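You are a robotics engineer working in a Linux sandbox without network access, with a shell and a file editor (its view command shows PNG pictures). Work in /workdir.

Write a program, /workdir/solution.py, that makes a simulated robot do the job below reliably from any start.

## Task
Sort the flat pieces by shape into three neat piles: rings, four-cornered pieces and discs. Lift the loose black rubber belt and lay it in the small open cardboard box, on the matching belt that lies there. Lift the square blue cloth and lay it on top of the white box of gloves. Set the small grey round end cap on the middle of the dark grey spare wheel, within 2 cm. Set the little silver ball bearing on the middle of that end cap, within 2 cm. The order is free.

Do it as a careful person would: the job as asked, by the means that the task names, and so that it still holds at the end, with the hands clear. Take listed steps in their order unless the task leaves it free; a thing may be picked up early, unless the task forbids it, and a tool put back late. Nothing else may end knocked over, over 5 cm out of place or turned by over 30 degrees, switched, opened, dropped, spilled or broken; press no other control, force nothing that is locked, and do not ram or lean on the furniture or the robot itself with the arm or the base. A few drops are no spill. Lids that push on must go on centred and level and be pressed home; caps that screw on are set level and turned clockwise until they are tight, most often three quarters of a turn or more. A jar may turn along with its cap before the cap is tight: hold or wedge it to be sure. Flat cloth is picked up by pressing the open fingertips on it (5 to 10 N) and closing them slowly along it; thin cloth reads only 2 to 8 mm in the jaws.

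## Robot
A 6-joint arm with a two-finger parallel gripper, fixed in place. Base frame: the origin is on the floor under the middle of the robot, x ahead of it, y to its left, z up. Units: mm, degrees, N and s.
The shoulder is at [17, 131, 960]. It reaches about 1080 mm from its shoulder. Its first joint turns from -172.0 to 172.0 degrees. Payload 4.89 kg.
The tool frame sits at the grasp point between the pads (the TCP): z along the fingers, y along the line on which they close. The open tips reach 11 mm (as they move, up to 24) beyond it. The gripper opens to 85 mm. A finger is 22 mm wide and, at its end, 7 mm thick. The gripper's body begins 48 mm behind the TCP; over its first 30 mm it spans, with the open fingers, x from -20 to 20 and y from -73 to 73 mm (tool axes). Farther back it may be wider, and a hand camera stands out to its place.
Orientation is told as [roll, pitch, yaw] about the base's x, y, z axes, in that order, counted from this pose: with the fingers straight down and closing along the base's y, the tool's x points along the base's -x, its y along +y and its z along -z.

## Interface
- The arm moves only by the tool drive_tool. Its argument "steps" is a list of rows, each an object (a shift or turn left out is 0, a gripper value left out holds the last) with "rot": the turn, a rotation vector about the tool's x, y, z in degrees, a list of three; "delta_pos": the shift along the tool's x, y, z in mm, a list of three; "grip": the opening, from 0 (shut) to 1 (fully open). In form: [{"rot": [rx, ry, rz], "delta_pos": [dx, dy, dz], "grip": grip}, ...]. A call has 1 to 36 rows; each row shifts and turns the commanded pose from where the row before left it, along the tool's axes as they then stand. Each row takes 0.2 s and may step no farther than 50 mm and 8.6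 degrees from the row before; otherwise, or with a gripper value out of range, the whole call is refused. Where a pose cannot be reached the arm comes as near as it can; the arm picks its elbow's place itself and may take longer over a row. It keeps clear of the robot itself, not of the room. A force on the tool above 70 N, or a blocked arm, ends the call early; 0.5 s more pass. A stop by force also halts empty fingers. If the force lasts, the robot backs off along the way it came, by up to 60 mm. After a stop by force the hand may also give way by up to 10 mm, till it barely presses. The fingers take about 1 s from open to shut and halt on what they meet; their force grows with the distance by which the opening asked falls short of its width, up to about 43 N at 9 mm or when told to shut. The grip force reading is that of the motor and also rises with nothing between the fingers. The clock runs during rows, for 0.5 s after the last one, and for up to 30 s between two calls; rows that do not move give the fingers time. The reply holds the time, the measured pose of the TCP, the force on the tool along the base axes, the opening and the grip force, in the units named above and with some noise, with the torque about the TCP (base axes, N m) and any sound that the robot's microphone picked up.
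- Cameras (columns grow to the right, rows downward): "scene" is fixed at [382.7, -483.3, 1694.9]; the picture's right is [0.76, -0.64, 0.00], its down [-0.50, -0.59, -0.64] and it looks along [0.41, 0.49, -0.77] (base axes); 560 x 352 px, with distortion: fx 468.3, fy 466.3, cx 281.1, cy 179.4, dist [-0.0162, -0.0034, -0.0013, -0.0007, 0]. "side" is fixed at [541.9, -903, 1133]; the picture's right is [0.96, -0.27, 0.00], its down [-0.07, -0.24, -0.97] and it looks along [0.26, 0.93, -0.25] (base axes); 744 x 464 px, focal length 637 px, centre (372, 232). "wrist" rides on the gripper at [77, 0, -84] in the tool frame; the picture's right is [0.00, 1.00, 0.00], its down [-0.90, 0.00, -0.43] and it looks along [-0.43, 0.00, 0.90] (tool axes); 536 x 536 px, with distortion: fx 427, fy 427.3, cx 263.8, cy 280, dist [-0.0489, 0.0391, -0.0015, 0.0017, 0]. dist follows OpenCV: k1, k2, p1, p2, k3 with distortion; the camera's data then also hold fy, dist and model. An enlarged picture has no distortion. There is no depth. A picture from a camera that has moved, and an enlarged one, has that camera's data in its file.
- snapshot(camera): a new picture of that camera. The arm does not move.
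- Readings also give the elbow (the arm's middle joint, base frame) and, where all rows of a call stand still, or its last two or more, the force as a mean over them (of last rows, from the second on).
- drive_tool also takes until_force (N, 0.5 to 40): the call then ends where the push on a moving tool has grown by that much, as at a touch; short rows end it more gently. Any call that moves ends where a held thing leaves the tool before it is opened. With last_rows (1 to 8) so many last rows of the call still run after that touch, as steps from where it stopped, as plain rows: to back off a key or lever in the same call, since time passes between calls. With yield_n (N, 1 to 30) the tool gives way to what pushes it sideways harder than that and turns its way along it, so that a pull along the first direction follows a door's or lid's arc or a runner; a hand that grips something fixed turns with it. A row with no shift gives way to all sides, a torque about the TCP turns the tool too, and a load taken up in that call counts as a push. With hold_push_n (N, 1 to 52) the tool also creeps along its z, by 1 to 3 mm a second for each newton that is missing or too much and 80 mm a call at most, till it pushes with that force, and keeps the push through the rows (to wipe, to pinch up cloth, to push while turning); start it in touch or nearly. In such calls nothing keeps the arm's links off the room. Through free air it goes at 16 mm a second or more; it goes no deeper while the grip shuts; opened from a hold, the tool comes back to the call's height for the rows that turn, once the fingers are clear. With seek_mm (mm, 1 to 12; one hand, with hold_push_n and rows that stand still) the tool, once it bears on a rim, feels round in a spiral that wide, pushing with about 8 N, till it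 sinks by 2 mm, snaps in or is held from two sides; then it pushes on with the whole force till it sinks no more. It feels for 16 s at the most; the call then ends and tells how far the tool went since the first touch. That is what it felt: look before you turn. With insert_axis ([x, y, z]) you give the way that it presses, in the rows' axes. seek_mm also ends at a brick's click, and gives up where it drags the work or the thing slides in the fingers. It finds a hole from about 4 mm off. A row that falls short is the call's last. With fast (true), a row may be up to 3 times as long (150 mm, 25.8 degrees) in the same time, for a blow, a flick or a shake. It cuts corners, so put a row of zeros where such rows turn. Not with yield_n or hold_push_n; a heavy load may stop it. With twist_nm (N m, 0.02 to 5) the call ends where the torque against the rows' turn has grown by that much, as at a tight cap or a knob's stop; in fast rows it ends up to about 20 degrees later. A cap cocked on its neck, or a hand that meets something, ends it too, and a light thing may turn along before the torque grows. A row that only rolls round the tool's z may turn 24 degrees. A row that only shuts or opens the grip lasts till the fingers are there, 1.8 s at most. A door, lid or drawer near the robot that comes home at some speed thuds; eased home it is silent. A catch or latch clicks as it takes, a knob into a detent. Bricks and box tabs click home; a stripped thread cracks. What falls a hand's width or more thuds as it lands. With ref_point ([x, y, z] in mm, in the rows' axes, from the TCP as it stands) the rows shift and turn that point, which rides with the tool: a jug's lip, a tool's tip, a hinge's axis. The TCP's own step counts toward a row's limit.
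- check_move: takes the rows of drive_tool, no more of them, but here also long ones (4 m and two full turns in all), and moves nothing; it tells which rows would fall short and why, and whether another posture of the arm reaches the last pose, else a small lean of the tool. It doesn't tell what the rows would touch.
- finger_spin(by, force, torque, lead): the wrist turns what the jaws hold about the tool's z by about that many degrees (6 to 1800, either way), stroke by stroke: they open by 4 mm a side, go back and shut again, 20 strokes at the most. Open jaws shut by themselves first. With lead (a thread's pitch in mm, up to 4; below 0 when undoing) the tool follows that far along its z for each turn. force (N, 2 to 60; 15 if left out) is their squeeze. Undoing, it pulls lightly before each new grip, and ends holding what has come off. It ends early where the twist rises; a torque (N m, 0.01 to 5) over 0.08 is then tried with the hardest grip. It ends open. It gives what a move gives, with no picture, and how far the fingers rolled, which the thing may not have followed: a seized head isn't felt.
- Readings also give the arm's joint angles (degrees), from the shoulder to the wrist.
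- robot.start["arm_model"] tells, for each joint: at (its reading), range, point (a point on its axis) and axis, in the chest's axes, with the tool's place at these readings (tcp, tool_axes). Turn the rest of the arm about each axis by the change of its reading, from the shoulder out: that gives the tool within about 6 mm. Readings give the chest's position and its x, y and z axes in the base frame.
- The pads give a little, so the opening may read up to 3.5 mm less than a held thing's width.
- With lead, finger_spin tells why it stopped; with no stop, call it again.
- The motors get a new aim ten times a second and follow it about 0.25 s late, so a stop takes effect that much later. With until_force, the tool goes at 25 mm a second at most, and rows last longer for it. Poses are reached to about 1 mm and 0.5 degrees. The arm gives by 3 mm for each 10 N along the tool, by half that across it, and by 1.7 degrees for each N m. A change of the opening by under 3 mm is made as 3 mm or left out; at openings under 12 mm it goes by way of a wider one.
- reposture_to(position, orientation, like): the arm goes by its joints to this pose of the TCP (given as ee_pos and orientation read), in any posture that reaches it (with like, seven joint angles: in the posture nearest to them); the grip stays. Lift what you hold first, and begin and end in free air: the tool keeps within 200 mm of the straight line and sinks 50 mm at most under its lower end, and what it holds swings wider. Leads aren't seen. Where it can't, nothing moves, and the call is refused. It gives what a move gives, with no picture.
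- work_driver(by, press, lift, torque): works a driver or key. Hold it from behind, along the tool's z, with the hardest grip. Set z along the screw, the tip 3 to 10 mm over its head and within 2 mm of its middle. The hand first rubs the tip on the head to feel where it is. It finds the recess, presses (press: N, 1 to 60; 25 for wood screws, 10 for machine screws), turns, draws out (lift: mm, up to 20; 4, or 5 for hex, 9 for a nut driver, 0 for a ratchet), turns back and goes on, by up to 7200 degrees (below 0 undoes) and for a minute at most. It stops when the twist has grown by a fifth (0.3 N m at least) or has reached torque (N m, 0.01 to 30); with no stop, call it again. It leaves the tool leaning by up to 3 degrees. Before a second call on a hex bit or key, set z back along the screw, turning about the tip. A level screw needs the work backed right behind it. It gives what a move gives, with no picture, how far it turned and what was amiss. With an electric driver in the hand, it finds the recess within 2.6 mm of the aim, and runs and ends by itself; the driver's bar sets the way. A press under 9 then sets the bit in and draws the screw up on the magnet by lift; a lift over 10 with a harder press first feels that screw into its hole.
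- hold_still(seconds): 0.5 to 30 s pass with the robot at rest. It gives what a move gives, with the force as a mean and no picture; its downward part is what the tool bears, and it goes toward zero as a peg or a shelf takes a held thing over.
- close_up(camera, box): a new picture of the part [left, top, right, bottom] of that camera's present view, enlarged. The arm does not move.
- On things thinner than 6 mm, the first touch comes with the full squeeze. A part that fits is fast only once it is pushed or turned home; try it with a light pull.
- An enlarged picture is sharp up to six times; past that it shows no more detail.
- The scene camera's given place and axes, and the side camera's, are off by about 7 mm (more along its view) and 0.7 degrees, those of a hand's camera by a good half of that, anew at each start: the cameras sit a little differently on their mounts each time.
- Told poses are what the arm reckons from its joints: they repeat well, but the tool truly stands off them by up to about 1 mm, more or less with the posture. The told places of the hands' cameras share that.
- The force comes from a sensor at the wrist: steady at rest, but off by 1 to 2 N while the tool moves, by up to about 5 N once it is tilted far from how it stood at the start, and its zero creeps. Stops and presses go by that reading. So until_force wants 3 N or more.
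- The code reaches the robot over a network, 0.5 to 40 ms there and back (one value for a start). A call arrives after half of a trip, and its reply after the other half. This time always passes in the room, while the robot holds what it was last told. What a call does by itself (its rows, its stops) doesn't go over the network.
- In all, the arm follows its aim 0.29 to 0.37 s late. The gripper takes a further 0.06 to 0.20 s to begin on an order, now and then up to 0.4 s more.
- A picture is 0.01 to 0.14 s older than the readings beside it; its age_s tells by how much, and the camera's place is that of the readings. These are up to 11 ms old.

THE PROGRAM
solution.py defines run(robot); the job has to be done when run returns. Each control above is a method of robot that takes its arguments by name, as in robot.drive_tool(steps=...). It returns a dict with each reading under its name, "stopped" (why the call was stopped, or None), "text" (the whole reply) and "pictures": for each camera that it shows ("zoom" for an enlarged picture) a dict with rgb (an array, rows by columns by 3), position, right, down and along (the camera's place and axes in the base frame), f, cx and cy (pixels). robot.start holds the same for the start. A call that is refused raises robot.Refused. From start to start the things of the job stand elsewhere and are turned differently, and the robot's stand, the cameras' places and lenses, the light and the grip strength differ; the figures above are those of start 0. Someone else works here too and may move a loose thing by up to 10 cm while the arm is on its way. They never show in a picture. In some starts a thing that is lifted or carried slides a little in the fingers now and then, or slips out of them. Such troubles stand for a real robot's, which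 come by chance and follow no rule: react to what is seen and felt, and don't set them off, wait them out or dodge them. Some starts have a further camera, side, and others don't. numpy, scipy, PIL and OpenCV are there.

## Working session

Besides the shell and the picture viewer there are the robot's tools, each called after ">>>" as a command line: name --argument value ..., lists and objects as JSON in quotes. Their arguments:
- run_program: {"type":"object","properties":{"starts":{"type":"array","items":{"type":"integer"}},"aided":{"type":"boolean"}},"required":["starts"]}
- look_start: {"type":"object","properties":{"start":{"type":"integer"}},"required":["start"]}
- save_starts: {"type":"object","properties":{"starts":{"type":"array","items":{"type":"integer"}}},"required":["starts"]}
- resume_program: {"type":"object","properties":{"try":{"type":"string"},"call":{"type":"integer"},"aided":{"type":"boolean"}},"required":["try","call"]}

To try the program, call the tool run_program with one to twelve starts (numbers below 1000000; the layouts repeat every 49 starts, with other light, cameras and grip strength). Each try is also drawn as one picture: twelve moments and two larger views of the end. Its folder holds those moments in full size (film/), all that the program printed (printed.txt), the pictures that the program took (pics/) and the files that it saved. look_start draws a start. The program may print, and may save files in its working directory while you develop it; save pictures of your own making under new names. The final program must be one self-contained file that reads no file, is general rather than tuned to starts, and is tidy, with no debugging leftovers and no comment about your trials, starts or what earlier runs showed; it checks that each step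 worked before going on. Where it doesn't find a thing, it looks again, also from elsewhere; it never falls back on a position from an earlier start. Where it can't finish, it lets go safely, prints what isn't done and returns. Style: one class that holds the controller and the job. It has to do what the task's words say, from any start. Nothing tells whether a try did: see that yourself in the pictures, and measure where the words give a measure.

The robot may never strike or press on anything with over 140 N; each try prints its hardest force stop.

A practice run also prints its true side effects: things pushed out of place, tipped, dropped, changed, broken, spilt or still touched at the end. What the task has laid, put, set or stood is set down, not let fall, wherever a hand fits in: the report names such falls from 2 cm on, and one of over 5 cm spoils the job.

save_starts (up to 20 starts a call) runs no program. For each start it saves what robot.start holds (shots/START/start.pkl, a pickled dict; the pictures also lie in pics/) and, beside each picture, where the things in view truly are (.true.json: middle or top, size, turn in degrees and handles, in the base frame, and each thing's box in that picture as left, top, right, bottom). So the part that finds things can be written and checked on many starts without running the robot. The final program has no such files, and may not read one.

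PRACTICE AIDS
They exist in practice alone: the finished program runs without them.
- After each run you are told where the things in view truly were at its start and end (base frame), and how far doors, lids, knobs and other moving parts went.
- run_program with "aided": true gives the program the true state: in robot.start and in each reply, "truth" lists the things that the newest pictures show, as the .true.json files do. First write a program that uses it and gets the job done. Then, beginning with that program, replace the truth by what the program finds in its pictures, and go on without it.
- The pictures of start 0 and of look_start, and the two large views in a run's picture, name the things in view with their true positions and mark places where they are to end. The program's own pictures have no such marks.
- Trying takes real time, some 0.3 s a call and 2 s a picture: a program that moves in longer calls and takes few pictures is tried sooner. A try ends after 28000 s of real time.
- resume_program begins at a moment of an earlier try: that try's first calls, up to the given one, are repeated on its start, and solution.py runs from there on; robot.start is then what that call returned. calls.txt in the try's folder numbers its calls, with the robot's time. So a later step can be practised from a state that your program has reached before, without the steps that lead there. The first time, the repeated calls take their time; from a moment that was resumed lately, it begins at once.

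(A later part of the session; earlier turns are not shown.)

>>> run_program --starts '[24539,29441,40,42,43,44,45,46,47,48]'

```text
start 24539: the program ran to its end; ended at 193 s after 122 calls; force stops 0; side effects: none; picture: runs/044_start24539/film.png
truly, at the start (base frame, mm): roll end cap middle [845.0, 92.0, 788.0], turned 147.0 degrees; spare wheel middle [994.0, 210.0, 791.0], turned -117.0 degrees; ball bearing middle [678.0, 128.0, 783.0], turned 16.0 degrees; new belt middle [925.0, 350.0, 786.0]; belt box middle [820.0, 524.0, 796.0], turned -144.0 degrees; microfibre cloth middle [732.0, -252.0, 783.0], its own corners [[612.0, -140.0, 783.0], [618.0, -364.0, 784.0], [845.0, -359.0, 783.0], [838.0, -135.0, 784.0]], 100% lying open; box of nitrile gloves middle [972.0, -224.0, 813.0], turned -4.0 degrees; boxed belt middle [820.0, 524.0, 790.0]; belt box lid middle [890.0, 428.0, 845.0], turned to 150.0 degrees (shut 0.0, open 150.0)
truly, at the end (base frame, mm): roll end cap middle [990.0, 209.0, 811.0], turned 102.0 degrees; spare wheel middle [994.0, 210.0, 791.0], turned -117.0 degrees; ball bearing middle [992.0, 209.0, 822.0], turned 13.0 degrees; new belt middle [819.0, 520.0, 804.0]; belt box middle [820.0, 524.0, 796.0], turned -144.0 degrees; microfibre cloth middle [972.0, -218.0, 853.0], its own corners [[998.0, -212.0, 849.0], [865.0, -140.0, 837.0], [855.0, -240.0, 858.0], [1013.0, -239.0, 849.0]], 61% lying open; box of nitrile gloves middle [972.0, -224.0, 813.0], turned -4.0 degrees; drill clutch ring middle [1052.0, -406.0, 978.0], turned to 60.0 degrees (shut 0.0, open 120.0); yellow direction slider middle [1009.0, -426.0, 951.0], slid to 0.0 (shut -5.0, open 5.0); drill chuck middle [1081.0, -393.0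, 978.0], turned to 0.0 degrees (shut 0.0, open 360.0); brown cordless drill middle [986.0, -437.0, 916.0], turned 25.0 degrees; drill trigger middle [1023.0, -420.0, 934.0], slid to -0.0 (shut 0.0, open 8.0); sole plate screw middle [1112.0, -56.0, 828.0], turned -90.0 degrees; brown-band battery middle [1005.0, -428.0, 811.0], turned 25.0 degrees; black pen torch middle [1186.0, -250.0, 791.0], turned -90.0 degrees
truly, parts that move: belt box lid turns from 0 (shut) to 150 (open) degrees: 150 at the start, 150 to 150 on the way, 150 at the end; worn bristle barrel turns from 0 (shut) to 360 (open) degrees: -0 at the start, -0 to -0 on the way, -0 at the end; new bristle barrel turns from 0 (shut) to 360 (open) degrees: 0 at the start, 0 to 0 on the way, 0 at the end; white height cam turns from 0 (shut) to 180 (open) degrees: 0 at the start, 0 to 0 on the way, 0 at the end; west vacuum wheel turns from 0 (shut) to 360 (open) degrees: -0 at the start, -0 to -0 on the way, -0 at the end; grey recline pedal turns from 0 (shut) to -14 (open) degrees: 0 at the start, 0 to 0 on the way, 0 at the end; yellow direction slider slides from -5 (shut) to 5 (open) mm: 0 at the start, 0 to 0 on the way, 0 at the end; drill trigger slides from 0 (shut) to 8 (open) mm: -0 at the start, -0 to -0 on the way, -0 at the end
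All four steps are done and checked.

start 29441: the program ran to its end; ended at 196 s after 122 calls; force stops 0; side effects: none; picture: runs/044_start29441/film.png
truly, at the start (base frame, mm): roll end cap middle [566.0, 426.0, 788.0], turned -18.0 degrees; spare wheel middle [906.0, 181.0, 791.0], turned 11.0 degrees; ball bearing middle [649.0, 267.0, 783.0], turned 34.0 degrees; new belt middle [875.0, 400.0, 786.0]; belt box middle [708.0, 489.0, 796.0], turned -28.0 degrees; microfibre cloth middle [682.0, -202.0, 783.0], its own corners [[562.0, -90.0, 783.0], [569.0, -314.0, 784.0], [795.0, -309.0, 783.0], [788.0, -85.0, 784.0]], 100% lying open; box of nitrile gloves middle [920.0, -67.0, 813.0], turned -79.0 degrees
truly, at the end (base frame, mm): roll end cap middle [905.0, 180.0, 811.0], turned -78.0 degrees; spare wheel middle [906.0, 181.0, 791.0], turned 11.0 degrees; ball bearing middle [906.0, 181.0, 822.0], turned 34.0 degrees; new belt middle [707.0, 485.0, 804.0]; belt box middle [708.0, 489.0, 796.0], turned -28.0 degrees; microfibre cloth middle [917.0, -67.0, 851.0], its own corners [[937.0, -36.0, 849.0], [815.0, -49.0, 809.0], [822.0, -68.0, 820.0], [949.0, -98.0, 849.0]], 50% lying open; box of nitrile gloves middle [920.0, -67.0, 813.0], turned -79.0 degrees; sole plate screw middle [1062.0, -6.0, 828.0], turned -90.0 degrees; drill clutch ring middle [1002.0, -356.0, 978.0], turned to 60.0 degrees (shut 0.0, open 120.0); drill chuck middle [1031.0, -342.0, 978.0], turned to 0.0 degrees (shut 0.0, open 360.0); sole plate screw middle [1120.0, 3.0, 852.0], turned -90.0 degrees; drill trigger middle [973.0, -369.0, 934.0], slid to -0.0 (shut 0.0, open 8.0); brown cordless drill middle [936.0, -386.0, 916.0], turned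 25.0 degrees; worn bristle barrel middle [1086.0, 141.0, 820.0], turned to -0.0 degrees (shut 0.0, open 360.0); black pen torch middle [1136.0, -200.0, 791.0], turned -90.0 degrees; sole plate screw middle [1120.0, 188.0, 851.0], turned -90.0 degrees
truly, parts that move: belt box lid turns from 0 (shut) to 150 (open) degrees: 150 at the start, 150 to 150 on the way, 150 at the end; worn bristle barrel turns from 0 (shut) to 360 (open) degrees: -0 at the start, -0 to -0 on the way, -0 at the end; white height cam turns from 0 (shut) to 180 (open) degrees: 0 at the start, 0 to 0 on the way, 0 at the end; west vacuum wheel turns from 0 (shut) to 360 (open) degrees: -0 at the start, -0 to -0 on the way, -0 at the end; east vacuum wheel turns from 0 (shut) to 360 (open) degrees: 0 at the start, 0 to 0 on the way, 0 at the end; drill chuck turns from 0 (shut) to 360 (open) degrees: 0 at the start, 0 to 0 on the way, 0 at the end; yellow direction slider slides from -5 (shut) to 5 (open) mm: 0 at the start, 0 to 0 on the way, 0 at the end; drill trigger slides from 0 (shut) to 8 (open) mm: -0 at the start, -0 to -0 on the way, -0 at the end
All four steps are done and checked.

start 40: the program ran to its end; ended at 240 s after 153 calls; force stops 0; side effects: none; picture: runs/044_start40/film.png
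truly, at the start (base frame, mm): roll end cap middle [677.0, 449.0, 788.0], turned -72.0 degrees; spare wheel middle [782.0, 63.0, 791.0], turned 7.0 degrees; ball bearing middle [758.0, 213.0, 783.0], turned 136.0 degrees; new belt middle [825.0, 400.0, 786.0]; belt box middle [657.0, 569.0, 796.0], turned -153.0 degrees; microfibre cloth middle [632.0, -202.0, 783.0], its own corners [[512.0, -90.0, 783.0], [518.0, -314.0, 784.0], [745.0, -309.0, 783.0], [738.0, -85.0, 784.0]], 100% lying open; box of nitrile gloves middle [882.0, -177.0, 813.0], turned 122.0 degrees
truly, at the end (base frame, mm): roll end cap middle [780.0, 63.0, 811.0], turned -85.0 degrees; spare wheel middle [782.0, 63.0, 791.0], turned 7.0 degrees; ball bearing middle [781.0, 62.0, 822.0], turned 117.0 degrees; new belt middle [666.0, 572.0, 804.0]; belt box middle [664.0, 574.0, 796.0], turned -148.0 degrees; microfibre cloth middle [879.0, -182.0, 850.0], its own corners [[885.0, -133.0, 849.0], [781.0, -189.0, 799.0], [800.0, -236.0, 810.0], [918.0, -202.0, 849.0]], 53% lying open; box of nitrile gloves middle [882.0, -177.0, 813.0], turned 122.0 degrees; drill clutch ring middle [952.0, -356.0, 978.0], turned to 60.0 degrees (shut 0.0, open 120.0); drill chuck middle [981.0, -343.0, 978.0], turned to 0.0 degrees (shut 0.0, open 360.0); yellow direction slider middle [909.0, -376.0, 951.0], slid to 0.0 (shut -5.0, open 5.0); drill trigger middle [923.0, -370.0, 934.0], slid to -0.0 (shut 0.0, open 8.0); brown cordless drill middle [886.0, -387.0, 916.0], turned 25.0 degrees; sole plate screw middle [1012.0, -6.0, 828.0], turned -90.0 degrees; brown-band battery middle [905.0, -378.0, 811.0], turned 25.0 degrees; sole plate screw middle [1070.0, 3.0, 852.0], turned -90.0 degrees; black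 pen torch middle [1086.0, -200.0, 791.0], turned -90.0 degrees
truly, parts that move: belt box lid turns from 0 (shut) to 150 (open) degrees: 150 at the start, 147.2 to 150 on the way, 149.2 at the end; drill clutch ring turns from 0 (shut) to 120 (open) degrees: 60 at the start, 60 to 60 on the way, 60 at the end; yellow direction slider slides from -5 (shut) to 5 (open) mm: 0 at the start, 0 to 0 on the way, 0 at the end; drill trigger slides from 0 (shut) to 8 (open) mm: -0 at the start, -0 to -0 on the way, -0 at the end; worn bristle barrel turns from 0 (shut) to 360 (open) degrees: -0 at the start, -0 to -0 on the way, -0 at the end; white height cam turns from 0 (shut) to 180 (open) degrees: 0 at the start, 0 to 0 on the way, 0 at the end; west vacuum wheel turns from 0 (shut) to 360 (open) degrees: -0 at the start, -0 to -0 on the way, -0 at the end; new bristle barrel turns from 0 (shut) to 360 (open) degrees: 0 at the start, 0 to 0 on the way, 0 at the end
All four steps are done and checked.

start 42: the program ran to its end; ended at 196 s after 122 calls; force stops 0; side effects: none; picture: runs/044_start42/film.png
truly, at the start (base frame, mm): roll end cap middle [651.0, 65.0, 788.0], turned 136.0 degrees; spare wheel middle [761.0, 205.0, 791.0], turned -44.0 degrees; ball bearing middle [718.0, -39.0, 783.0], turned 145.0 degrees; new belt middle [925.0, 400.0, 786.0]; belt box middle [672.0, 628.0, 796.0], turned 111.0 degrees; microfibre cloth middle [732.0, -202.0, 783.0], its own corners [[612.0, -90.0, 783.0], [618.0, -314.0, 784.0], [845.0, -309.0, 783.0], [838.0, -85.0, 784.0]], 100% lying open; box of nitrile gloves middle [978.0, -184.0, 813.0], turned -114.0 degrees; belt box lid middle [562.0, 584.0, 845.0], turned to 150.0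 degrees (shut 0.0, open 150.0)
truly, at the end (base frame, mm): roll end cap middle [759.0, 204.0, 811.0], turned 106.0 degrees; spare wheel middle [761.0, 205.0, 791.0], turned -44.0 degrees; ball bearing middle [760.0, 204.0, 822.0], turned 162.0 degrees; new belt middle [670.0, 630.0, 804.0]; belt box middle [672.0, 628.0, 796.0], turned 112.0 degrees; microfibre cloth middle [975.0, -182.0, 850.0], its own corners [[1017.0, -164.0, 849.0], [902.0, -110.0, 810.0], [890.0, -132.0, 819.0], [980.0, -227.0, 849.0]], 50% lying open; box of nitrile gloves middle [978.0, -184.0, 813.0], turned -114.0 degrees; drill clutch ring middle [1052.0, -356.0, 978.0], turned to 60.0 degrees (shut 0.0, open 120.0); yellow direction slider middle [1009.0, -376.0, 951.0], slid to 0.0 (shut -5.0, open 5.0); drill chuck middle [1081.0, -343.0, 978.0], turned to 0.0 degrees (shut 0.0, open 360.0); brown cordless drill middle [986.0, -387.0, 916.0], turned 25.0 degrees; drill trigger middle [1023.0, -370.0, 934.0], slid to -0.0 (shut 0.0, open 8.0); brown-band battery middle [1005.0, -378.0, 811.0], turned 25.0 degrees; sole plate screw middle [1112.0, -6.0, 828.0], turned -90.0 degrees; black pen torch middle [1186.0, -200.0, 791.0], turned -90.0 degrees
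truly, parts that move: belt box lid turns from 0 (shut) to 150 (open) degrees: 150 at the start, 150 to 150 on the way, 150 at the end; worn bristle barrel turns from 0 (shut) to 360 (open) degrees: -0 at the start, -0 to -0 on the way, -0 at the end; white height cam turns from 0 (shut) to 180 (open) degrees: 0 at the start, 0 to 0 on the way, 0 at the end; drill trigger slides from 0 (shut) to 8 (open) mm: -0 at the start, -0 to -0 on the way, -0 at the end; drill clutch ring turns from 0 (shut) to 120 (open) degrees: 60 at the start, 60 to 60 on the way, 60 at the end; drill chuck turns from 0 (shut) to 360 (open) degrees: 0 at the start, 0 to 0 on the way, 0 at the end; yellow direction slider slides from -5 (shut) to 5 (open) mm: 0 at the start, 0 to 0 on the way, 0 at the end; east vacuum wheel turns from 0 (shut) to 360 (open) degrees: 0 at the start, 0 to 0 on the way, 0 at the end
All four steps are done and checked.

start 43: the program ran to its end; ended at 188 s after 122 calls; force stops 0; side effects: none; picture: runs/044_start43/film.png
truly, at the start (base frame, mm): roll end cap middle [750.0, 209.0, 788.0], turned -59.0 degrees; spare wheel middle [875.0, 264.0, 791.0], turned -135.0 degrees; ball bearing middle [555.0, 190.0, 783.0], turned 74.0 degrees; new belt middle [825.0, 400.0, 786.0]; belt box middle [589.0, 472.0, 796.0], turned 124.0 degrees; microfibre cloth middle [632.0, -202.0, 783.0], its own corners [[512.0, -90.0, 783.0], [518.0, -314.0, 784.0], [745.0, -309.0, 783.0], [738.0, -85.0, 784.0]], 100% lying open; box of nitrile gloves middle [850.0, -150.0, 813.0], turned -90.0 degrees; belt box lid middle [491.0, 406.0, 845.0], turned to 150.0 degrees (shut 0.0, open 150.0); boxed belt middle [589.0, 472.0, 790.0]
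truly, at the end (base frame, mm): roll end cap middle [873.0, 263.0, 811.0], turned -72.0 degrees; spare wheel middle [875.0, 264.0, 791.0], turned -135.0 degrees; ball bearing middle [874.0, 264.0, 822.0], turned 78.0 degrees; new belt middle [586.0, 475.0, 804.0]; belt box middle [589.0, 472.0, 796.0], turned 124.0 degrees; microfibre cloth middle [847.0, -150.0, 850.0], its own corners [[875.0, -117.0, 849.0], [754.0, -87.0, 803.0], [748.0, -185.0, 818.0], [874.0, -183.0, 849.0]], 56% lying open; box of nitrile gloves middle [850.0, -150.0, 813.0], turned -90.0 degrees; drill clutch ring middle [952.0, -356.0, 978.0], turned to 60.0 degrees (shut 0.0, open 120.0); drill chuck middle [981.0, -343.0, 978.0], turned to 0.0 degrees (shut 0.0, open 360.0); yellow direction slider middle [909.0, -376.0, 951.0], slid to 0.0 (shut -5.0, open 5.0); brown cordless drill middle [886.0, -387.0, 916.0], turned 25.0 degrees; drill trigger middle [923.0, -370.0, 934.0], slid to -0.0 (shut 0.0, open 8.0); sole plate screw middle [1012.0, -6.0, 828.0], turned -90.0 degrees; brown-band battery middle [905.0, -378.0, 811.0], turned 25.0 degrees; black pen torch middle [1086.0, -200.0, 791.0], turned -90.0 degrees
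truly, parts that move: belt box lid turns from 0 (shut) to 150 (open) degrees: 150 at the start, 150 to 150 on the way, 150 at the end; drill trigger slides from 0 (shut) to 8 (open) mm: -0 at the start, -0 to -0 on the way, -0 at the end; drill clutch ring turns from 0 (shut) to 120 (open) degrees: 60 at the start, 60 to 60 on the way, 60 at the end; yellow direction slider slides from -5 (shut) to 5 (open) mm: 0 at the start, 0 to 0 on the way, 0 at the end; worn bristle barrel turns from 0 (shut) to 360 (open) degrees: -0 at the start, -0 to -0 on the way, -0 at the end; white height cam turns from 0 (shut) to 180 (open) degrees: 0 at the start, 0 to 0 on the way, 0 at the end; new bristle barrel turns from 0 (shut) to 360 (open) degrees: 0 at the start, 0 to 0 on the way, 0 at the end; west vacuum wheel turns from 0 (shut) to 360 (open) degrees: -0 at the start, -0 to -0 on the way, -0 at the end
All four steps are done and checked.

start 44: the program ran to its end; ended at 188 s after 122 calls; force stops 0; side effects: none; picture: runs/044_start44/film.png
truly, at the start (base frame, mm): roll end cap middle [680.0, 284.0, 788.0], turned 63.0 degrees; spare wheel middle [865.0, 221.0, 791.0], turned -115.0 degrees; ball bearing middle [597.0, 272.0, 783.0], turned 179.0 degrees; new belt middle [875.0, 400.0, 786.0]; belt box middle [651.0, 512.0, 796.0], turned 52.0 degrees; microfibre cloth middle [682.0, -202.0, 783.0], its own corners [[562.0, -90.0, 783.0], [569.0, -314.0, 784.0], [795.0, -309.0, 783.0], [788.0, -85.0, 784.0]], 100% lying open; box of nitrile gloves middle [908.0, -82.0, 813.0], turned 62.0 degrees; belt box lid middle [558.0, 585.0, 845.0], turned to 150.0 degrees (shut 0.0, open 150.0)
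truly, at the end (base frame, mm): roll end cap middle [864.0, 220.0, 811.0], turned 15.0 degrees; spare wheel middle [865.0, 221.0, 791.0], turned -115.0 degrees; ball bearing middle [865.0, 220.0, 822.0], turned 165.0 degrees; new belt middle [649.0, 508.0, 804.0]; belt box middle [651.0, 512.0, 796.0], turned 52.0 degrees; microfibre cloth middle [907.0, -84.0, 854.0], its own corners [[906.0, -48.0, 849.0], [806.0, -166.0, 847.0], [910.0, -210.0, 848.0], [935.0, -67.0, 849.0]], 62% lying open; box of nitrile gloves middle [908.0, -82.0, 813.0], turned 62.0 degrees; drill clutch ring middle [1002.0, -356.0, 978.0], turned to 60.0 degrees (shut 0.0, open 120.0); drill chuck middle [1031.0, -342.0, 978.0], turned to 0.0 degrees (shut 0.0, open 360.0); sole plate screw middle [1062.0, -6.0, 828.0], turned -90.0 degrees; drill trigger middle [973.0, -369.0, 934.0], slid to -0.0 (shut 0.0, open 8.0); brown cordless drill middle [936.0, -386.0, 916.0], turned 25.0 degrees; sole plate screw middle [1120.0, 3.0, 852.0], turned -90.0 degrees; worn bristle barrel middle [1086.0, 141.0, 820.0], turned to -0.0 degrees (shut 0.0, open 360.0); brown-band battery middle [955.0, -377.0, 811.0], turned 25.0 degrees; black pen torch middle [1136.0, -200.0, 791.0], turned -90.0 degrees
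truly, parts that move: belt box lid turns from 0 (shut) to 150 (open) degrees: 150 at the start, 150 to 150 on the way, 150 at the end; worn bristle barrel turns from 0 (shut) to 360 (open) degrees: -0 at the start, -0 to -0 on the way, -0 at the end; white height cam turns from 0 (shut) to 180 (open) degrees: 0 at the start, 0 to 0 on the way, 0 at the end; west vacuum wheel turns from 0 (shut) to 360 (open) degrees: -0 at the start, -0 to -0 on the way, -0 at the end; drill trigger slides from 0 (shut) to 8 (open) mm: -0 at the start, -0 to -0 on the way, -0 at the end; drill clutch ring turns from 0 (shut) to 120 (open) degrees: 60 at the start, 60 to 60 on the way, 60 at the end; drill chuck turns from 0 (shut) to 360 (open) degrees: 0 at the start, 0 to 0 on the way, 0 at the end; yellow direction slider slides from -5 (shut) to 5 (open) mm: 0 at the start, 0 to 0 on the way, 0 at the end
All four steps are done and checked.

start 45: the program ran to its end; ended at 198 s after 122 calls; force stops 0; side effects: none; picture: runs/044_start45/film.png
truly, at the start (base frame, mm): roll end cap middle [663.0, 90.0, 788.0], turned -32.0 degrees; spare wheel middle [842.0, 326.0, 791.0], turned -76.0 degrees; ball bearing middle [760.0, -8.0, 783.0], turned -120.0 degrees; new belt middle [875.0, 450.0, 786.0]; belt box middle [677.0, 586.0, 796.0], turned 101.0 degrees; microfibre cloth middle [682.0, -152.0, 783.0], its own corners [[562.0, -40.0, 783.0], [569.0, -264.0, 784.0], [795.0, -259.0, 783.0], [788.0, -35.0, 784.0]], 100% lying open; box of nitrile gloves middle [948.0, -53.0, 813.0], turned 97.0 degrees; belt box lid middle [561.0, 563.0, 845.0], turned to 150.0 degrees (shut 0.0, open 150.0)
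truly, at the end (base frame, mm): roll end cap middle [841.0, 325.0, 811.0], turned -67.0 degrees; spare wheel middle [842.0, 326.0, 791.0], turned -76.0 degrees; ball bearing middle [842.0, 325.0, 822.0], turned -180.0 degrees; new belt middle [673.0, 588.0, 804.0]; belt box middle [677.0, 586.0, 796.0], turned 101.0 degrees; microfibre cloth middle [945.0, -55.0, 851.0], its own corners [[969.0, -20.0, 849.0], [856.0, -12.0, 800.0], [853.0, -83.0, 812.0], [976.0, -82.0, 849.0]], 53% lying open; box of nitrile gloves middle [948.0, -53.0, 813.0], turned 97.0 degrees; drill clutch ring middle [1002.0, -306.0, 978.0], turned to 60.0 degrees (shut 0.0, open 120.0); drill chuck middle [1031.0, -293.0, 978.0], turned to 0.0 degrees (shut 0.0, open 360.0); drill trigger middle [973.0, -320.0, 934.0], slid to -0.0 (shut 0.0, open 8.0); brown cordless drill middle [936.0, -337.0, 916.0], turned 25.0 degrees; sole plate screw middle [1062.0, 44.0, 828.0], turned -90.0 degrees; sole plate screw middle [1120.0, 53.0, 852.0], turned -90.0 degrees; black pen torch middle [1136.0, -150.0, 791.0], turned -90.0 degrees; brown-band battery middle [955.0, -328.0, 811.0], turned 25.0 degrees; worn bristle barrel middle [1086.0, 191.0, 820.0], turned to -0.0 degrees (shut 0.0, open 360.0)
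truly, parts that move: belt box lid turns from 0 (shut) to 150 (open) degrees: 150 at the start, 150 to 150 on the way, 150 at the end; worn bristle barrel turns from 0 (shut) to 360 (open) degrees: -0 at the start, -0 to -0 on the way, -0 at the end; white height cam turns from 0 (shut) to 180 (open) degrees: 0 at the start, 0 to 0 on the way, 0 at the end; west vacuum wheel turns from 0 (shut) to 360 (open) degrees: -0 at the start, -0 to -0 on the way, -0 at the end; drill trigger slides from 0 (shut) to 8 (open) mm: -0 at the start, -0 to -0 on the way, -0 at the end; drill clutch ring turns from 0 (shut) to 120 (open) degrees: 60 at the start, 60 to 60 on the way, 60 at the end; drill chuck turns from 0 (shut) to 360 (open) degrees: 0 at the start, 0 to 0 on the way, 0 at the end; yellow direction slider slides from -5 (shut) to 5 (open) mm: 0 at the start, 0 to 0 on the way, 0 at the end
All four steps are done and checked.

start 46: the program ran to its end; ended at 194 s after 122 calls; force stops 0; side effects: none; picture: runs/044_start46/film.png
truly, at the start (base frame, mm): roll end cap middle [713.0, 254.0, 788.0], turned 67.0 degrees; spare wheel middle [928.0, 174.0, 791.0], turned 124.0 degrees; ball bearing middle [720.0, 108.0, 783.0], turned -58.0 degrees; new belt middle [875.0, 400.0, 786.0]; belt box middle [673.0, 475.0, 796.0], turned -96.0 degrees; microfibre cloth middle [682.0, -202.0, 783.0], its own corners [[562.0, -90.0, 783.0], [568.0, -314.0, 784.0], [795.0, -309.0, 783.0], [788.0, -85.0, 784.0]], 100% lying open; box of nitrile gloves middle [932.0, -133.0, 813.0], turned -88.0 degrees; boxed belt middle [673.0, 475.0, 790.0]; belt box lid middle [791.0, 462.0, 845.0], turned to 150.0 degrees (shut 0.0, open 150.0)
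truly, at the end (base frame, mm): roll end cap middle [926.0, 173.0, 811.0], turned 11.0 degrees; spare wheel middle [928.0, 174.0, 791.0], turned 124.0 degrees; ball bearing middle [926.0, 173.0, 822.0], turned -58.0 degrees; new belt middle [678.0, 475.0, 803.0]; belt box middle [673.0, 475.0, 796.0], turned -96.0 degrees; microfibre cloth middle [930.0, -132.0, 850.0], its own corners [[957.0, -99.0, 849.0], [837.0, -88.0, 804.0], [846.0, -134.0, 811.0], [958.0, -165.0, 849.0]], 51% lying open; box of nitrile gloves middle [932.0, -133.0, 813.0], turned -88.0 degrees; drill clutch ring middle [1002.0, -356.0, 978.0], turned to 60.0 degrees (shut 0.0, open 120.0); drill chuck middle [1031.0, -343.0, 978.0], turned to 0.0 degrees (shut 0.0, open 360.0); brown cordless drill middle [936.0, -387.0, 916.0], turned 25.0 degrees; sole plate screw middle [1062.0, -6.0, 828.0], turned -90.0 degrees; brown-band battery middle [955.0, -378.0, 811.0], turned 25.0 degrees; black pen torch middle [1136.0, -200.0, 791.0], turned -90.0 degrees; worn bristle barrel middle [1086.0, 141.0, 820.0], turned to -0.0 degrees (shut 0.0, open 360.0)
truly, parts that move: belt box lid turns from 0 (shut) to 150 (open) degrees: 150 at the start, 150 to 150 on the way, 150 at the end; worn bristle barrel turns from 0 (shut) to 360 (open) degrees: -0 at the start, -0 to -0 on the way, -0 at the end; white height cam turns from 0 (shut) to 180 (open) degrees: 0 at the start, 0 to 0 on the way, 0 at the end; west vacuum wheel turns from 0 (shut) to 360 (open) degrees: -0 at the start, -0 to -0 on the way, -0 at the end; east vacuum wheel turns from 0 (shut) to 360 (open) degrees: 0 at the start, 0 to 0 on the way, 0 at the end; drill clutch ring turns from 0 (shut) to 120 (open) degrees: 60 at the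 start, 60 to 60 on the way, 60 at the end; drill chuck turns from 0 (shut) to 360 (open) degrees: 0 at the start, 0 to 0 on the way, 0 at the end; yellow direction slider slides from -5 (shut) to 5 (open) mm: 0 at the start, 0 to 0 on the way, 0 at the end
All four steps are done and checked.

start 47: the program ran to its end; ended at 229 s after 152 calls; force stops 0; side effects: none; picture: runs/044_start47/film.png
truly, at the start (base frame, mm): roll end cap middle [644.0, 306.0, 788.0], turned 145.0 degrees; spare wheel middle [784.0, 132.0, 791.0], turned -109.0 degrees; ball bearing middle [702.0, 223.0, 783.0], turned -125.0 degrees; new belt middle [875.0, 400.0, 786.0]; belt box middle [716.0, 570.0, 796.0], turned 35.0 degrees; microfibre cloth middle [682.0, -202.0, 783.0], its own corners [[562.0, -90.0, 783.0], [568.0, -314.0, 784.0], [795.0, -309.0, 783.0], [788.0, -85.0, 784.0]], 100% lying open; box of nitrile gloves middle [935.0, -156.0, 813.0], turned 165.0 degrees
truly, at the end (base frame, mm): roll end cap middle [782.0, 131.0, 811.0], turned 100.0 degrees; spare wheel middle [784.0, 132.0, 791.0], turned -109.0 degrees; ball bearing middle [782.0, 131.0, 822.0], turned -130.0 degrees; new belt middle [713.0, 570.0, 804.0]; belt box middle [716.0, 570.0, 796.0], turned 35.0 degrees; microfibre cloth middle [933.0, -148.0, 855.0], its own corners [[959.0, -156.0, 849.0], [845.0, -52.0, 839.0], [830.0, -105.0, 870.0], [953.0, -187.0, 848.0]], 54% lying open; box of nitrile gloves middle [935.0, -156.0, 813.0], turned 165.0 degrees; drill clutch ring middle [1002.0, -356.0, 978.0], turned to 60.0 degrees (shut 0.0, open 120.0); drill chuck middle [1031.0, -343.0, 978.0], turned to 0.0 degrees (shut 0.0, open 360.0); yellow direction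 slider middle [959.0, -376.0, 951.0], slid to 0.0 (shut -5.0, open 5.0); drill trigger middle [973.0, -370.0, 934.0], slid to -0.0 (shut 0.0, open 8.0); brown cordless drill middle [936.0, -387.0, 916.0], turned 25.0 degrees; sole plate screw middle [1062.0, -6.0, 828.0], turned -90.0 degrees; brown-band battery middle [955.0, -378.0, 811.0], turned 25.0 degrees; black pen torch middle [1136.0, -200.0, 791.0], turned -90.0 degrees
truly, parts that move: worn bristle barrel turns from 0 (shut) to 360 (open) degrees: -0 at the start, -0 to -0 on the way, -0 at the end; belt box lid turns from 0 (shut) to 150 (open) degrees: 150 at the start, 150 to 150 on the way, 150 at the end; white height cam turns from 0 (shut) to 180 (open) degrees: 0 at the start, 0 to 0 on the way, 0 at the end; new bristle barrel turns from 0 (shut) to 360 (open) degrees: 0 at the start, 0 to 0 on the way, 0 at the end; drill trigger slides from 0 (shut) to 8 (open) mm: -0 at the start, -0 to -0 on the way, -0 at the end; drill clutch ring turns from 0 (shut) to 120 (open) degrees: 60 at the start, 60 to 60 on the way, 60 at the end; drill chuck turns from 0 (shut) to 360 (open) degrees: 0 at the start, 0 to 0 on the way, 0 at the end; yellow direction slider slides from -5 (shut) to 5 (open) mm: 0 at the start, 0 to 0 on the way, 0 at the end
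All four steps are done and checked.

start 48: the program ran to its end; ended at 198 s after 122 calls; force stops 0; side effects: none; picture: runs/044_start48/film.png
truly, at the start (base frame, mm): roll end cap middle [716.0, 340.0, 788.0], turned -96.0 degrees; spare wheel middle [884.0, 149.0, 791.0], turned -86.0 degrees; ball bearing middle [650.0, 180.0, 783.0], turned -174.0 degrees; new belt middle [825.0, 450.0, 786.0]; belt box middle [641.0, 673.0, 796.0], turned 7.0 degrees; microfibre cloth middle [632.0, -152.0, 783.0], its own corners [[512.0, -40.0, 783.0], [519.0, -264.0, 784.0], [745.0, -259.0, 783.0], [738.0, -35.0, 784.0]], 100% lying open; box of nitrile gloves middle [861.0, -112.0, 813.0], turned -112.0 degrees; boxed belt middle [641.0, 673.0, 790.0]; belt box lid middle [626.0, 790.0, 845.0], turned to 150.0 degrees (shut 0.0, open 150.0)
truly, at the end (base frame, mm): roll end cap middle [883.0, 148.0, 811.0], turned -80.0 degrees; spare wheel middle [884.0, 149.0, 791.0], turned -86.0 degrees; ball bearing middle [884.0, 148.0, 822.0], turned -179.0 degrees; new belt middle [639.0, 676.0, 804.0]; belt box middle [641.0, 673.0, 796.0], turned 7.0 degrees; microfibre cloth middle [856.0, -112.0, 851.0], its own corners [[895.0, -92.0, 849.0], [787.0, -39.0, 802.0], [778.0, -78.0, 809.0], [865.0, -154.0, 848.0]], 51% lying open; box of nitrile gloves middle [861.0, -112.0, 813.0], turned -112.0 degrees; drill clutch ring middle [952.0, -306.0, 978.0], turned to 60.0 degrees (shut 0.0, open 120.0); drill chuck middle [981.0, -293.0, 978.0], turned to 0.0 degrees (shut 0.0, open 360.0); yellow direction slider middle [909.0, -326.0, 951.0], slid to 0.0 (shut -5.0, open 5.0); drill trigger middle [923.0, -320.0, 934.0], slid to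 -0.0 (shut 0.0, open 8.0); brown cordless drill middle [886.0, -337.0, 916.0], turned 25.0 degrees; brown-band battery middle [905.0, -328.0, 811.0], turned 25.0 degrees; black pen torch middle [1086.0, -150.0, 791.0], turned -90.0 degrees
truly, parts that move: belt box lid turns from 0 (shut) to 150 (open) degrees: 150 at the start, 150 to 150 on the way, 150 at the end; drill clutch ring turns from 0 (shut) to 120 (open) degrees: 60 at the start, 60 to 60 on the way, 60 at the end; yellow direction slider slides from -5 (shut) to 5 (open) mm: 0 at the start, 0 to 0 on the way, 0 at the end; drill trigger slides from 0 (shut) to 8 (open) mm: -0 at the start, -0 to -0 on the way, -0 at the end; worn bristle barrel turns from 0 (shut) to 360 (open) degrees: -0 at the start, -0 to -0 on the way, -0 at the end; white height cam turns from 0 (shut) to 180 (open) degrees: 0 at the start, 0 to 0 on the way, 0 at the end; new bristle barrel turns from 0 (shut) to 360 (open) degrees: 0 at the start, 0 to 0 on the way, 0 at the end; east vacuum wheel turns from 0 (shut) to 360 (open) degrees: 0 at the start, 0 to 0 on the way, 0 at the end
All four steps are done and checked.
```

```bash
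cd /workdir && md5sum solution.py src_v3/solution_final.py && ls runs | grep '^044' && echo ---- && cat runs/044_start47/printed.txt; echo ----; cat runs/044_start40/printed.txt; echo ----; cut -c1-170 runs/044_start47/calls.txt
```

```text
5505ebe542b7070e28467e4a85a378fd  solution.py
5505ebe542b7070e28467e4a85a378fd  src_v3/solution_final.py
044_start24539
044_start29441
044_start40
044_start42
044_start43
044_start44
044_start45
044_start46
044_start47
044_start48
----
All four steps are done and checked.
----
All four steps are done and checked.
----
1 2.5 s drive_tool
2 3.4 s drive_tool
3 3.4 s snapshot
4 5.1 s drive_tool
5 5.9 s drive_tool
6 5.9 s snapshot
7 7.6 s drive_tool
8 8.5 s drive_tool
9 8.5 s snapshot
10 10.2 s drive_tool
11 11.1 s drive_tool
12 11.1 s snapshot
13 12.8 s drive_tool
14 13.6 s drive_tool
15 13.6 s snapshot
16 17.8 s drive_tool
17 18.6 s drive_tool
18 18.7 s snapshot
19 21.9 s drive_tool
20 22.8 s drive_tool
21 22.8 s snapshot
22 26.1 s drive_tool
23 27.0 s drive_tool
24 27.0 s snapshot
25 47.2 s drive_tool
26 48.1 s drive_tool
27 48.1 s snapshot
28 50.9 s drive_tool
29 51.8 s drive_tool
30 51.8 s snapshot
31 53.2 s drive_tool
32 55.0 s drive_tool
33 57.4 s drive_tool
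34 58.2 s drive_tool
35 59.7 s drive_tool
36 60.8 s drive_tool
37 64.7 s drive_tool
38 65.6 s drive_tool
39 65.6 s snapshot
40 67.8 s drive_tool
41 71.3 s drive_tool
42 72.6 s drive_tool
43 74.7 s drive_tool
44 76.4 s drive_tool
45 77.7 s drive_tool
46 79.6 s drive_tool
47 80.5 s drive_tool
48 80.5 s snapshot
49 83.3 s drive_tool
50 84.1 s drive_tool
51 84.1 s snapshot
52 85.2 s drive_tool
53 87.0 s drive_tool
54 89.6 s drive_tool
55 90.5 s drive_tool
56 92.1 s drive_tool
57 93.2 s drive_tool
58 96.1 s drive_tool
59 97.0 s drive_tool
60 97.0 s snapshot
61 98.1 s drive_tool
62 99.1 s drive_tool
63 101.2 s drive_tool
64 102.1 s drive_tool
65 102.1 s snapshot
66 103.4 s drive_tool
67 104.7 s drive_tool
68 106.2 s drive_tool
69 107.1 s drive_tool
70 107.1 s snapshot
71 109.3 s drive_tool
72 110.2 s drive_tool
73 110.2 s snapshot
74 111.3 s drive_tool
75 113.2 s drive_tool
76 115.5 s drive_tool
77 116.4 s drive_tool
78 117.9 s drive_tool
79 119.0 s drive_tool
80 121.0 s drive_tool
81 121.9 s drive_tool
82 121.9 s snapshot
83 123.1 s drive_tool
84 124.2 s drive_tool
85 126.5 s drive_tool
86 127.3 s drive_tool
87 127.3 s snapshot
88 128.6 s drive_tool
89 129.9 s drive_tool
90 131.4 s drive_tool
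91 132.3 s drive_tool
92 132.3 s snapshot
93 135.9 s drive_tool
94 136.8 s drive_tool
95 136.8 s snapshot
96 138.6 s drive_tool
97 139.5 s drive_tool
98 139.5 s snapshot
99 141.2 s drive_tool
100 142.1 s drive_tool
101 142.1 s snapshot
102 143.9 s drive_tool
103 144.8 s drive_tool
104 144.8 s snapshot
105 146.6 s drive_tool
106 147.5 s drive_tool
107 147.5 s snapshot
108 153.7 s drive_tool
109 154.6 s drive_tool
110 154.6 s snapshot
111 156.4 s drive_tool
112 157.3 s drive_tool
113 157.3 s snapshot
114 159.2 s drive_tool
115 160.1 s drive_tool
116 160.1 s snapshot
117 162.2 s drive_tool
118 163.1 s drive_tool
119 163.1 s snapshot
120 165.0 s drive_tool
121 165.9 s drive_tool
122 165.9 s snapshot
123 171.7 s drive_tool
124 172.6 s drive_tool
125 172.6 s snapshot
126 174.6 s drive_tool
127 180.1 s drive_tool
128 189.0 s drive_tool
129 192.1 s drive_tool
130 196.6 s drive_tool
131 197.4 s drive_tool
132 197.4 s snapshot
133 200.0 s drive_tool
134 203.5 s drive_tool
135 207.4 s drive_tool
136 208.9 s drive_tool
137 210.3 s drive_tool
138 213.8 s drive_tool
139 214.7 s drive_tool
140 214.7 s snapshot
141 218.8 s drive_tool
142 219.7 s drive_tool
143 219.7 s snapshot
144 223.2 s drive_tool
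145 224.1 s drive_tool
146 224.1 s snapshot
147 225.1 s drive_tool
148 225.9 s drive_tool
149 225.9 s snapshot
150 228.5 s drive_tool
151 229.4 s drive_tool
152 229.4 s snapshot
```

```bash
cd /workdir && ls runs/044_start40 runs/044_start47 && cut -c1-170 runs/044_start40/calls.txt
```

```text
runs/044_start40:
calls.txt
film
film.png
pics
printed.txt
solution.py

runs/044_start47:
calls.txt
film
film.png
pics
printed.txt
solution.py
1 2.3 s drive_tool
2 3.1 s drive_tool
3 3.1 s snapshot
4 4.9 s drive_tool
5 5.7 s drive_tool
6 5.7 s snapshot
7 8.3 s drive_tool
8 10.0 s drive_tool
9 10.0 s snapshot
10 11.8 s drive_tool
11 12.6 s drive_tool
12 12.6 s snapshot
13 14.5 s drive_tool
14 15.3 s drive_tool
15 15.3 s snapshot
16 19.5 s drive_tool
17 20.3 s drive_tool
18 20.3 s snapshot
19 23.6 s drive_tool
20 24.4 s drive_tool
21 24.4 s snapshot
22 27.9 s drive_tool
23 28.7 s drive_tool
24 28.7 s snapshot
25 49.0 s drive_tool
26 49.8 s drive_tool
27 49.8 s snapshot
28 52.7 s drive_tool
29 53.5 s drive_tool
30 53.5 s snapshot
31 54.8 s drive_tool
32 56.6 s drive_tool
33 58.9 s drive_tool
34 59.7 s drive_tool
35 60.9 s drive_tool
36 62.0 s drive_tool
37 67.2 s drive_tool
38 68.0 s drive_tool
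39 68.0 s snapshot
40 70.1 s drive_tool
41 73.3 s drive_tool
42 74.5 s drive_tool
43 76.9 s drive_tool
44 78.6 s drive_tool
45 79.8 s drive_tool
46 81.7 s drive_tool
47 82.5 s drive_tool
48 82.5 s snapshot
49 84.2 s drive_tool
50 85.1 s drive_tool
51 85.1 s snapshot
52 86.4 s drive_tool
53 87.3 s drive_tool
54 87.3 s snapshot
55 90.0 s drive_tool
56 90.9 s drive_tool
57 90.9 s snapshot
58 95.4 s drive_tool
59 96.3 s drive_tool
60 96.3 s snapshot
61 101.7 s drive_tool
62 102.5 s drive_tool
63 102.5 s snapshot
64 106.1 s drive_tool
65 106.9 s drive_tool
66 106.9 s snapshot
67 109.4 s drive_tool
68 110.2 s drive_tool
69 112.1 s drive_tool
70 114.4 s drive_tool
71 115.2 s drive_tool
72 118.5 s drive_tool
73 119.9 s drive_tool
74 122.7 s drive_tool
75 124.2 s drive_tool
76 125.4 s drive_tool
77 128.5 s drive_tool
78 129.3 s drive_tool
79 129.3 s snapshot
80 131.9 s drive_tool
81 133.8 s drive_tool
82 136.2 s drive_tool
83 137.1 s drive_tool
84 138.5 s drive_tool
85 139.5 s drive_tool
86 144.8 s drive_tool
87 145.6 s drive_tool
88 145.6 s snapshot
89 146.7 s drive_tool
90 147.7 s drive_tool
91 150.0 s drive_tool
92 150.8 s drive_tool
93 150.8 s snapshot
94 152.1 s drive_tool
95 153.3 s drive_tool
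96 154.8 s drive_tool
97 155.6 s drive_tool
98 155.6 s snapshot
99 158.1 s drive_tool
100 158.9 s drive_tool
101 158.9 s snapshot
102 160.0 s drive_tool
103 161.8 s drive_tool
104 164.1 s drive_tool
105 164.9 s drive_tool
106 166.1 s drive_tool
107 167.2 s drive_tool
108 169.6 s drive_tool
109 170.4 s drive_tool
110 170.4 s snapshot
111 171.6 s drive_tool
112 172.6 s drive_tool
113 174.9 s drive_tool
114 175.7 s drive_tool
115 175.7 s snapshot
116 177.0 s drive_tool
117 178.2 s drive_tool
118 179.7 s drive_tool
119 180.5 s drive_tool
120 180.5 s snapshot
121 183.2 s drive_tool
122 184.1 s drive_tool
123 184.1 s snapshot
124 185.9 s drive_tool
125 191.6 s drive_tool
126 195.4 s drive_tool
127 198.4 s drive_tool
128 202.9 s drive_tool
129 203.7 s drive_tool
130 203.7 s snapshot
131 207.0 s drive_tool
132 210.5 s drive_tool
133 214.5 s drive_tool
134 215.9 s drive_tool
135 217.3 s drive_tool
136 219.4 s drive_tool
137 220.2 s drive_tool
138 220.2 s snapshot
139 225.2 s drive_tool
140 226.9 s drive_tool
141 226.9 s snapshot
142 228.2 s drive_tool
143 229.0 s drive_tool
144 229.0 s snapshot
145 232.7 s drive_tool
146 233.5 s drive_tool
147 233.5 s snapshot
148 234.4 s drive_tool
149 235.2 s drive_tool
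150 235.2 s snapshot
151 238.5 s drive_tool
152 240.2 s drive_tool
153 240.2 s snapshot
```

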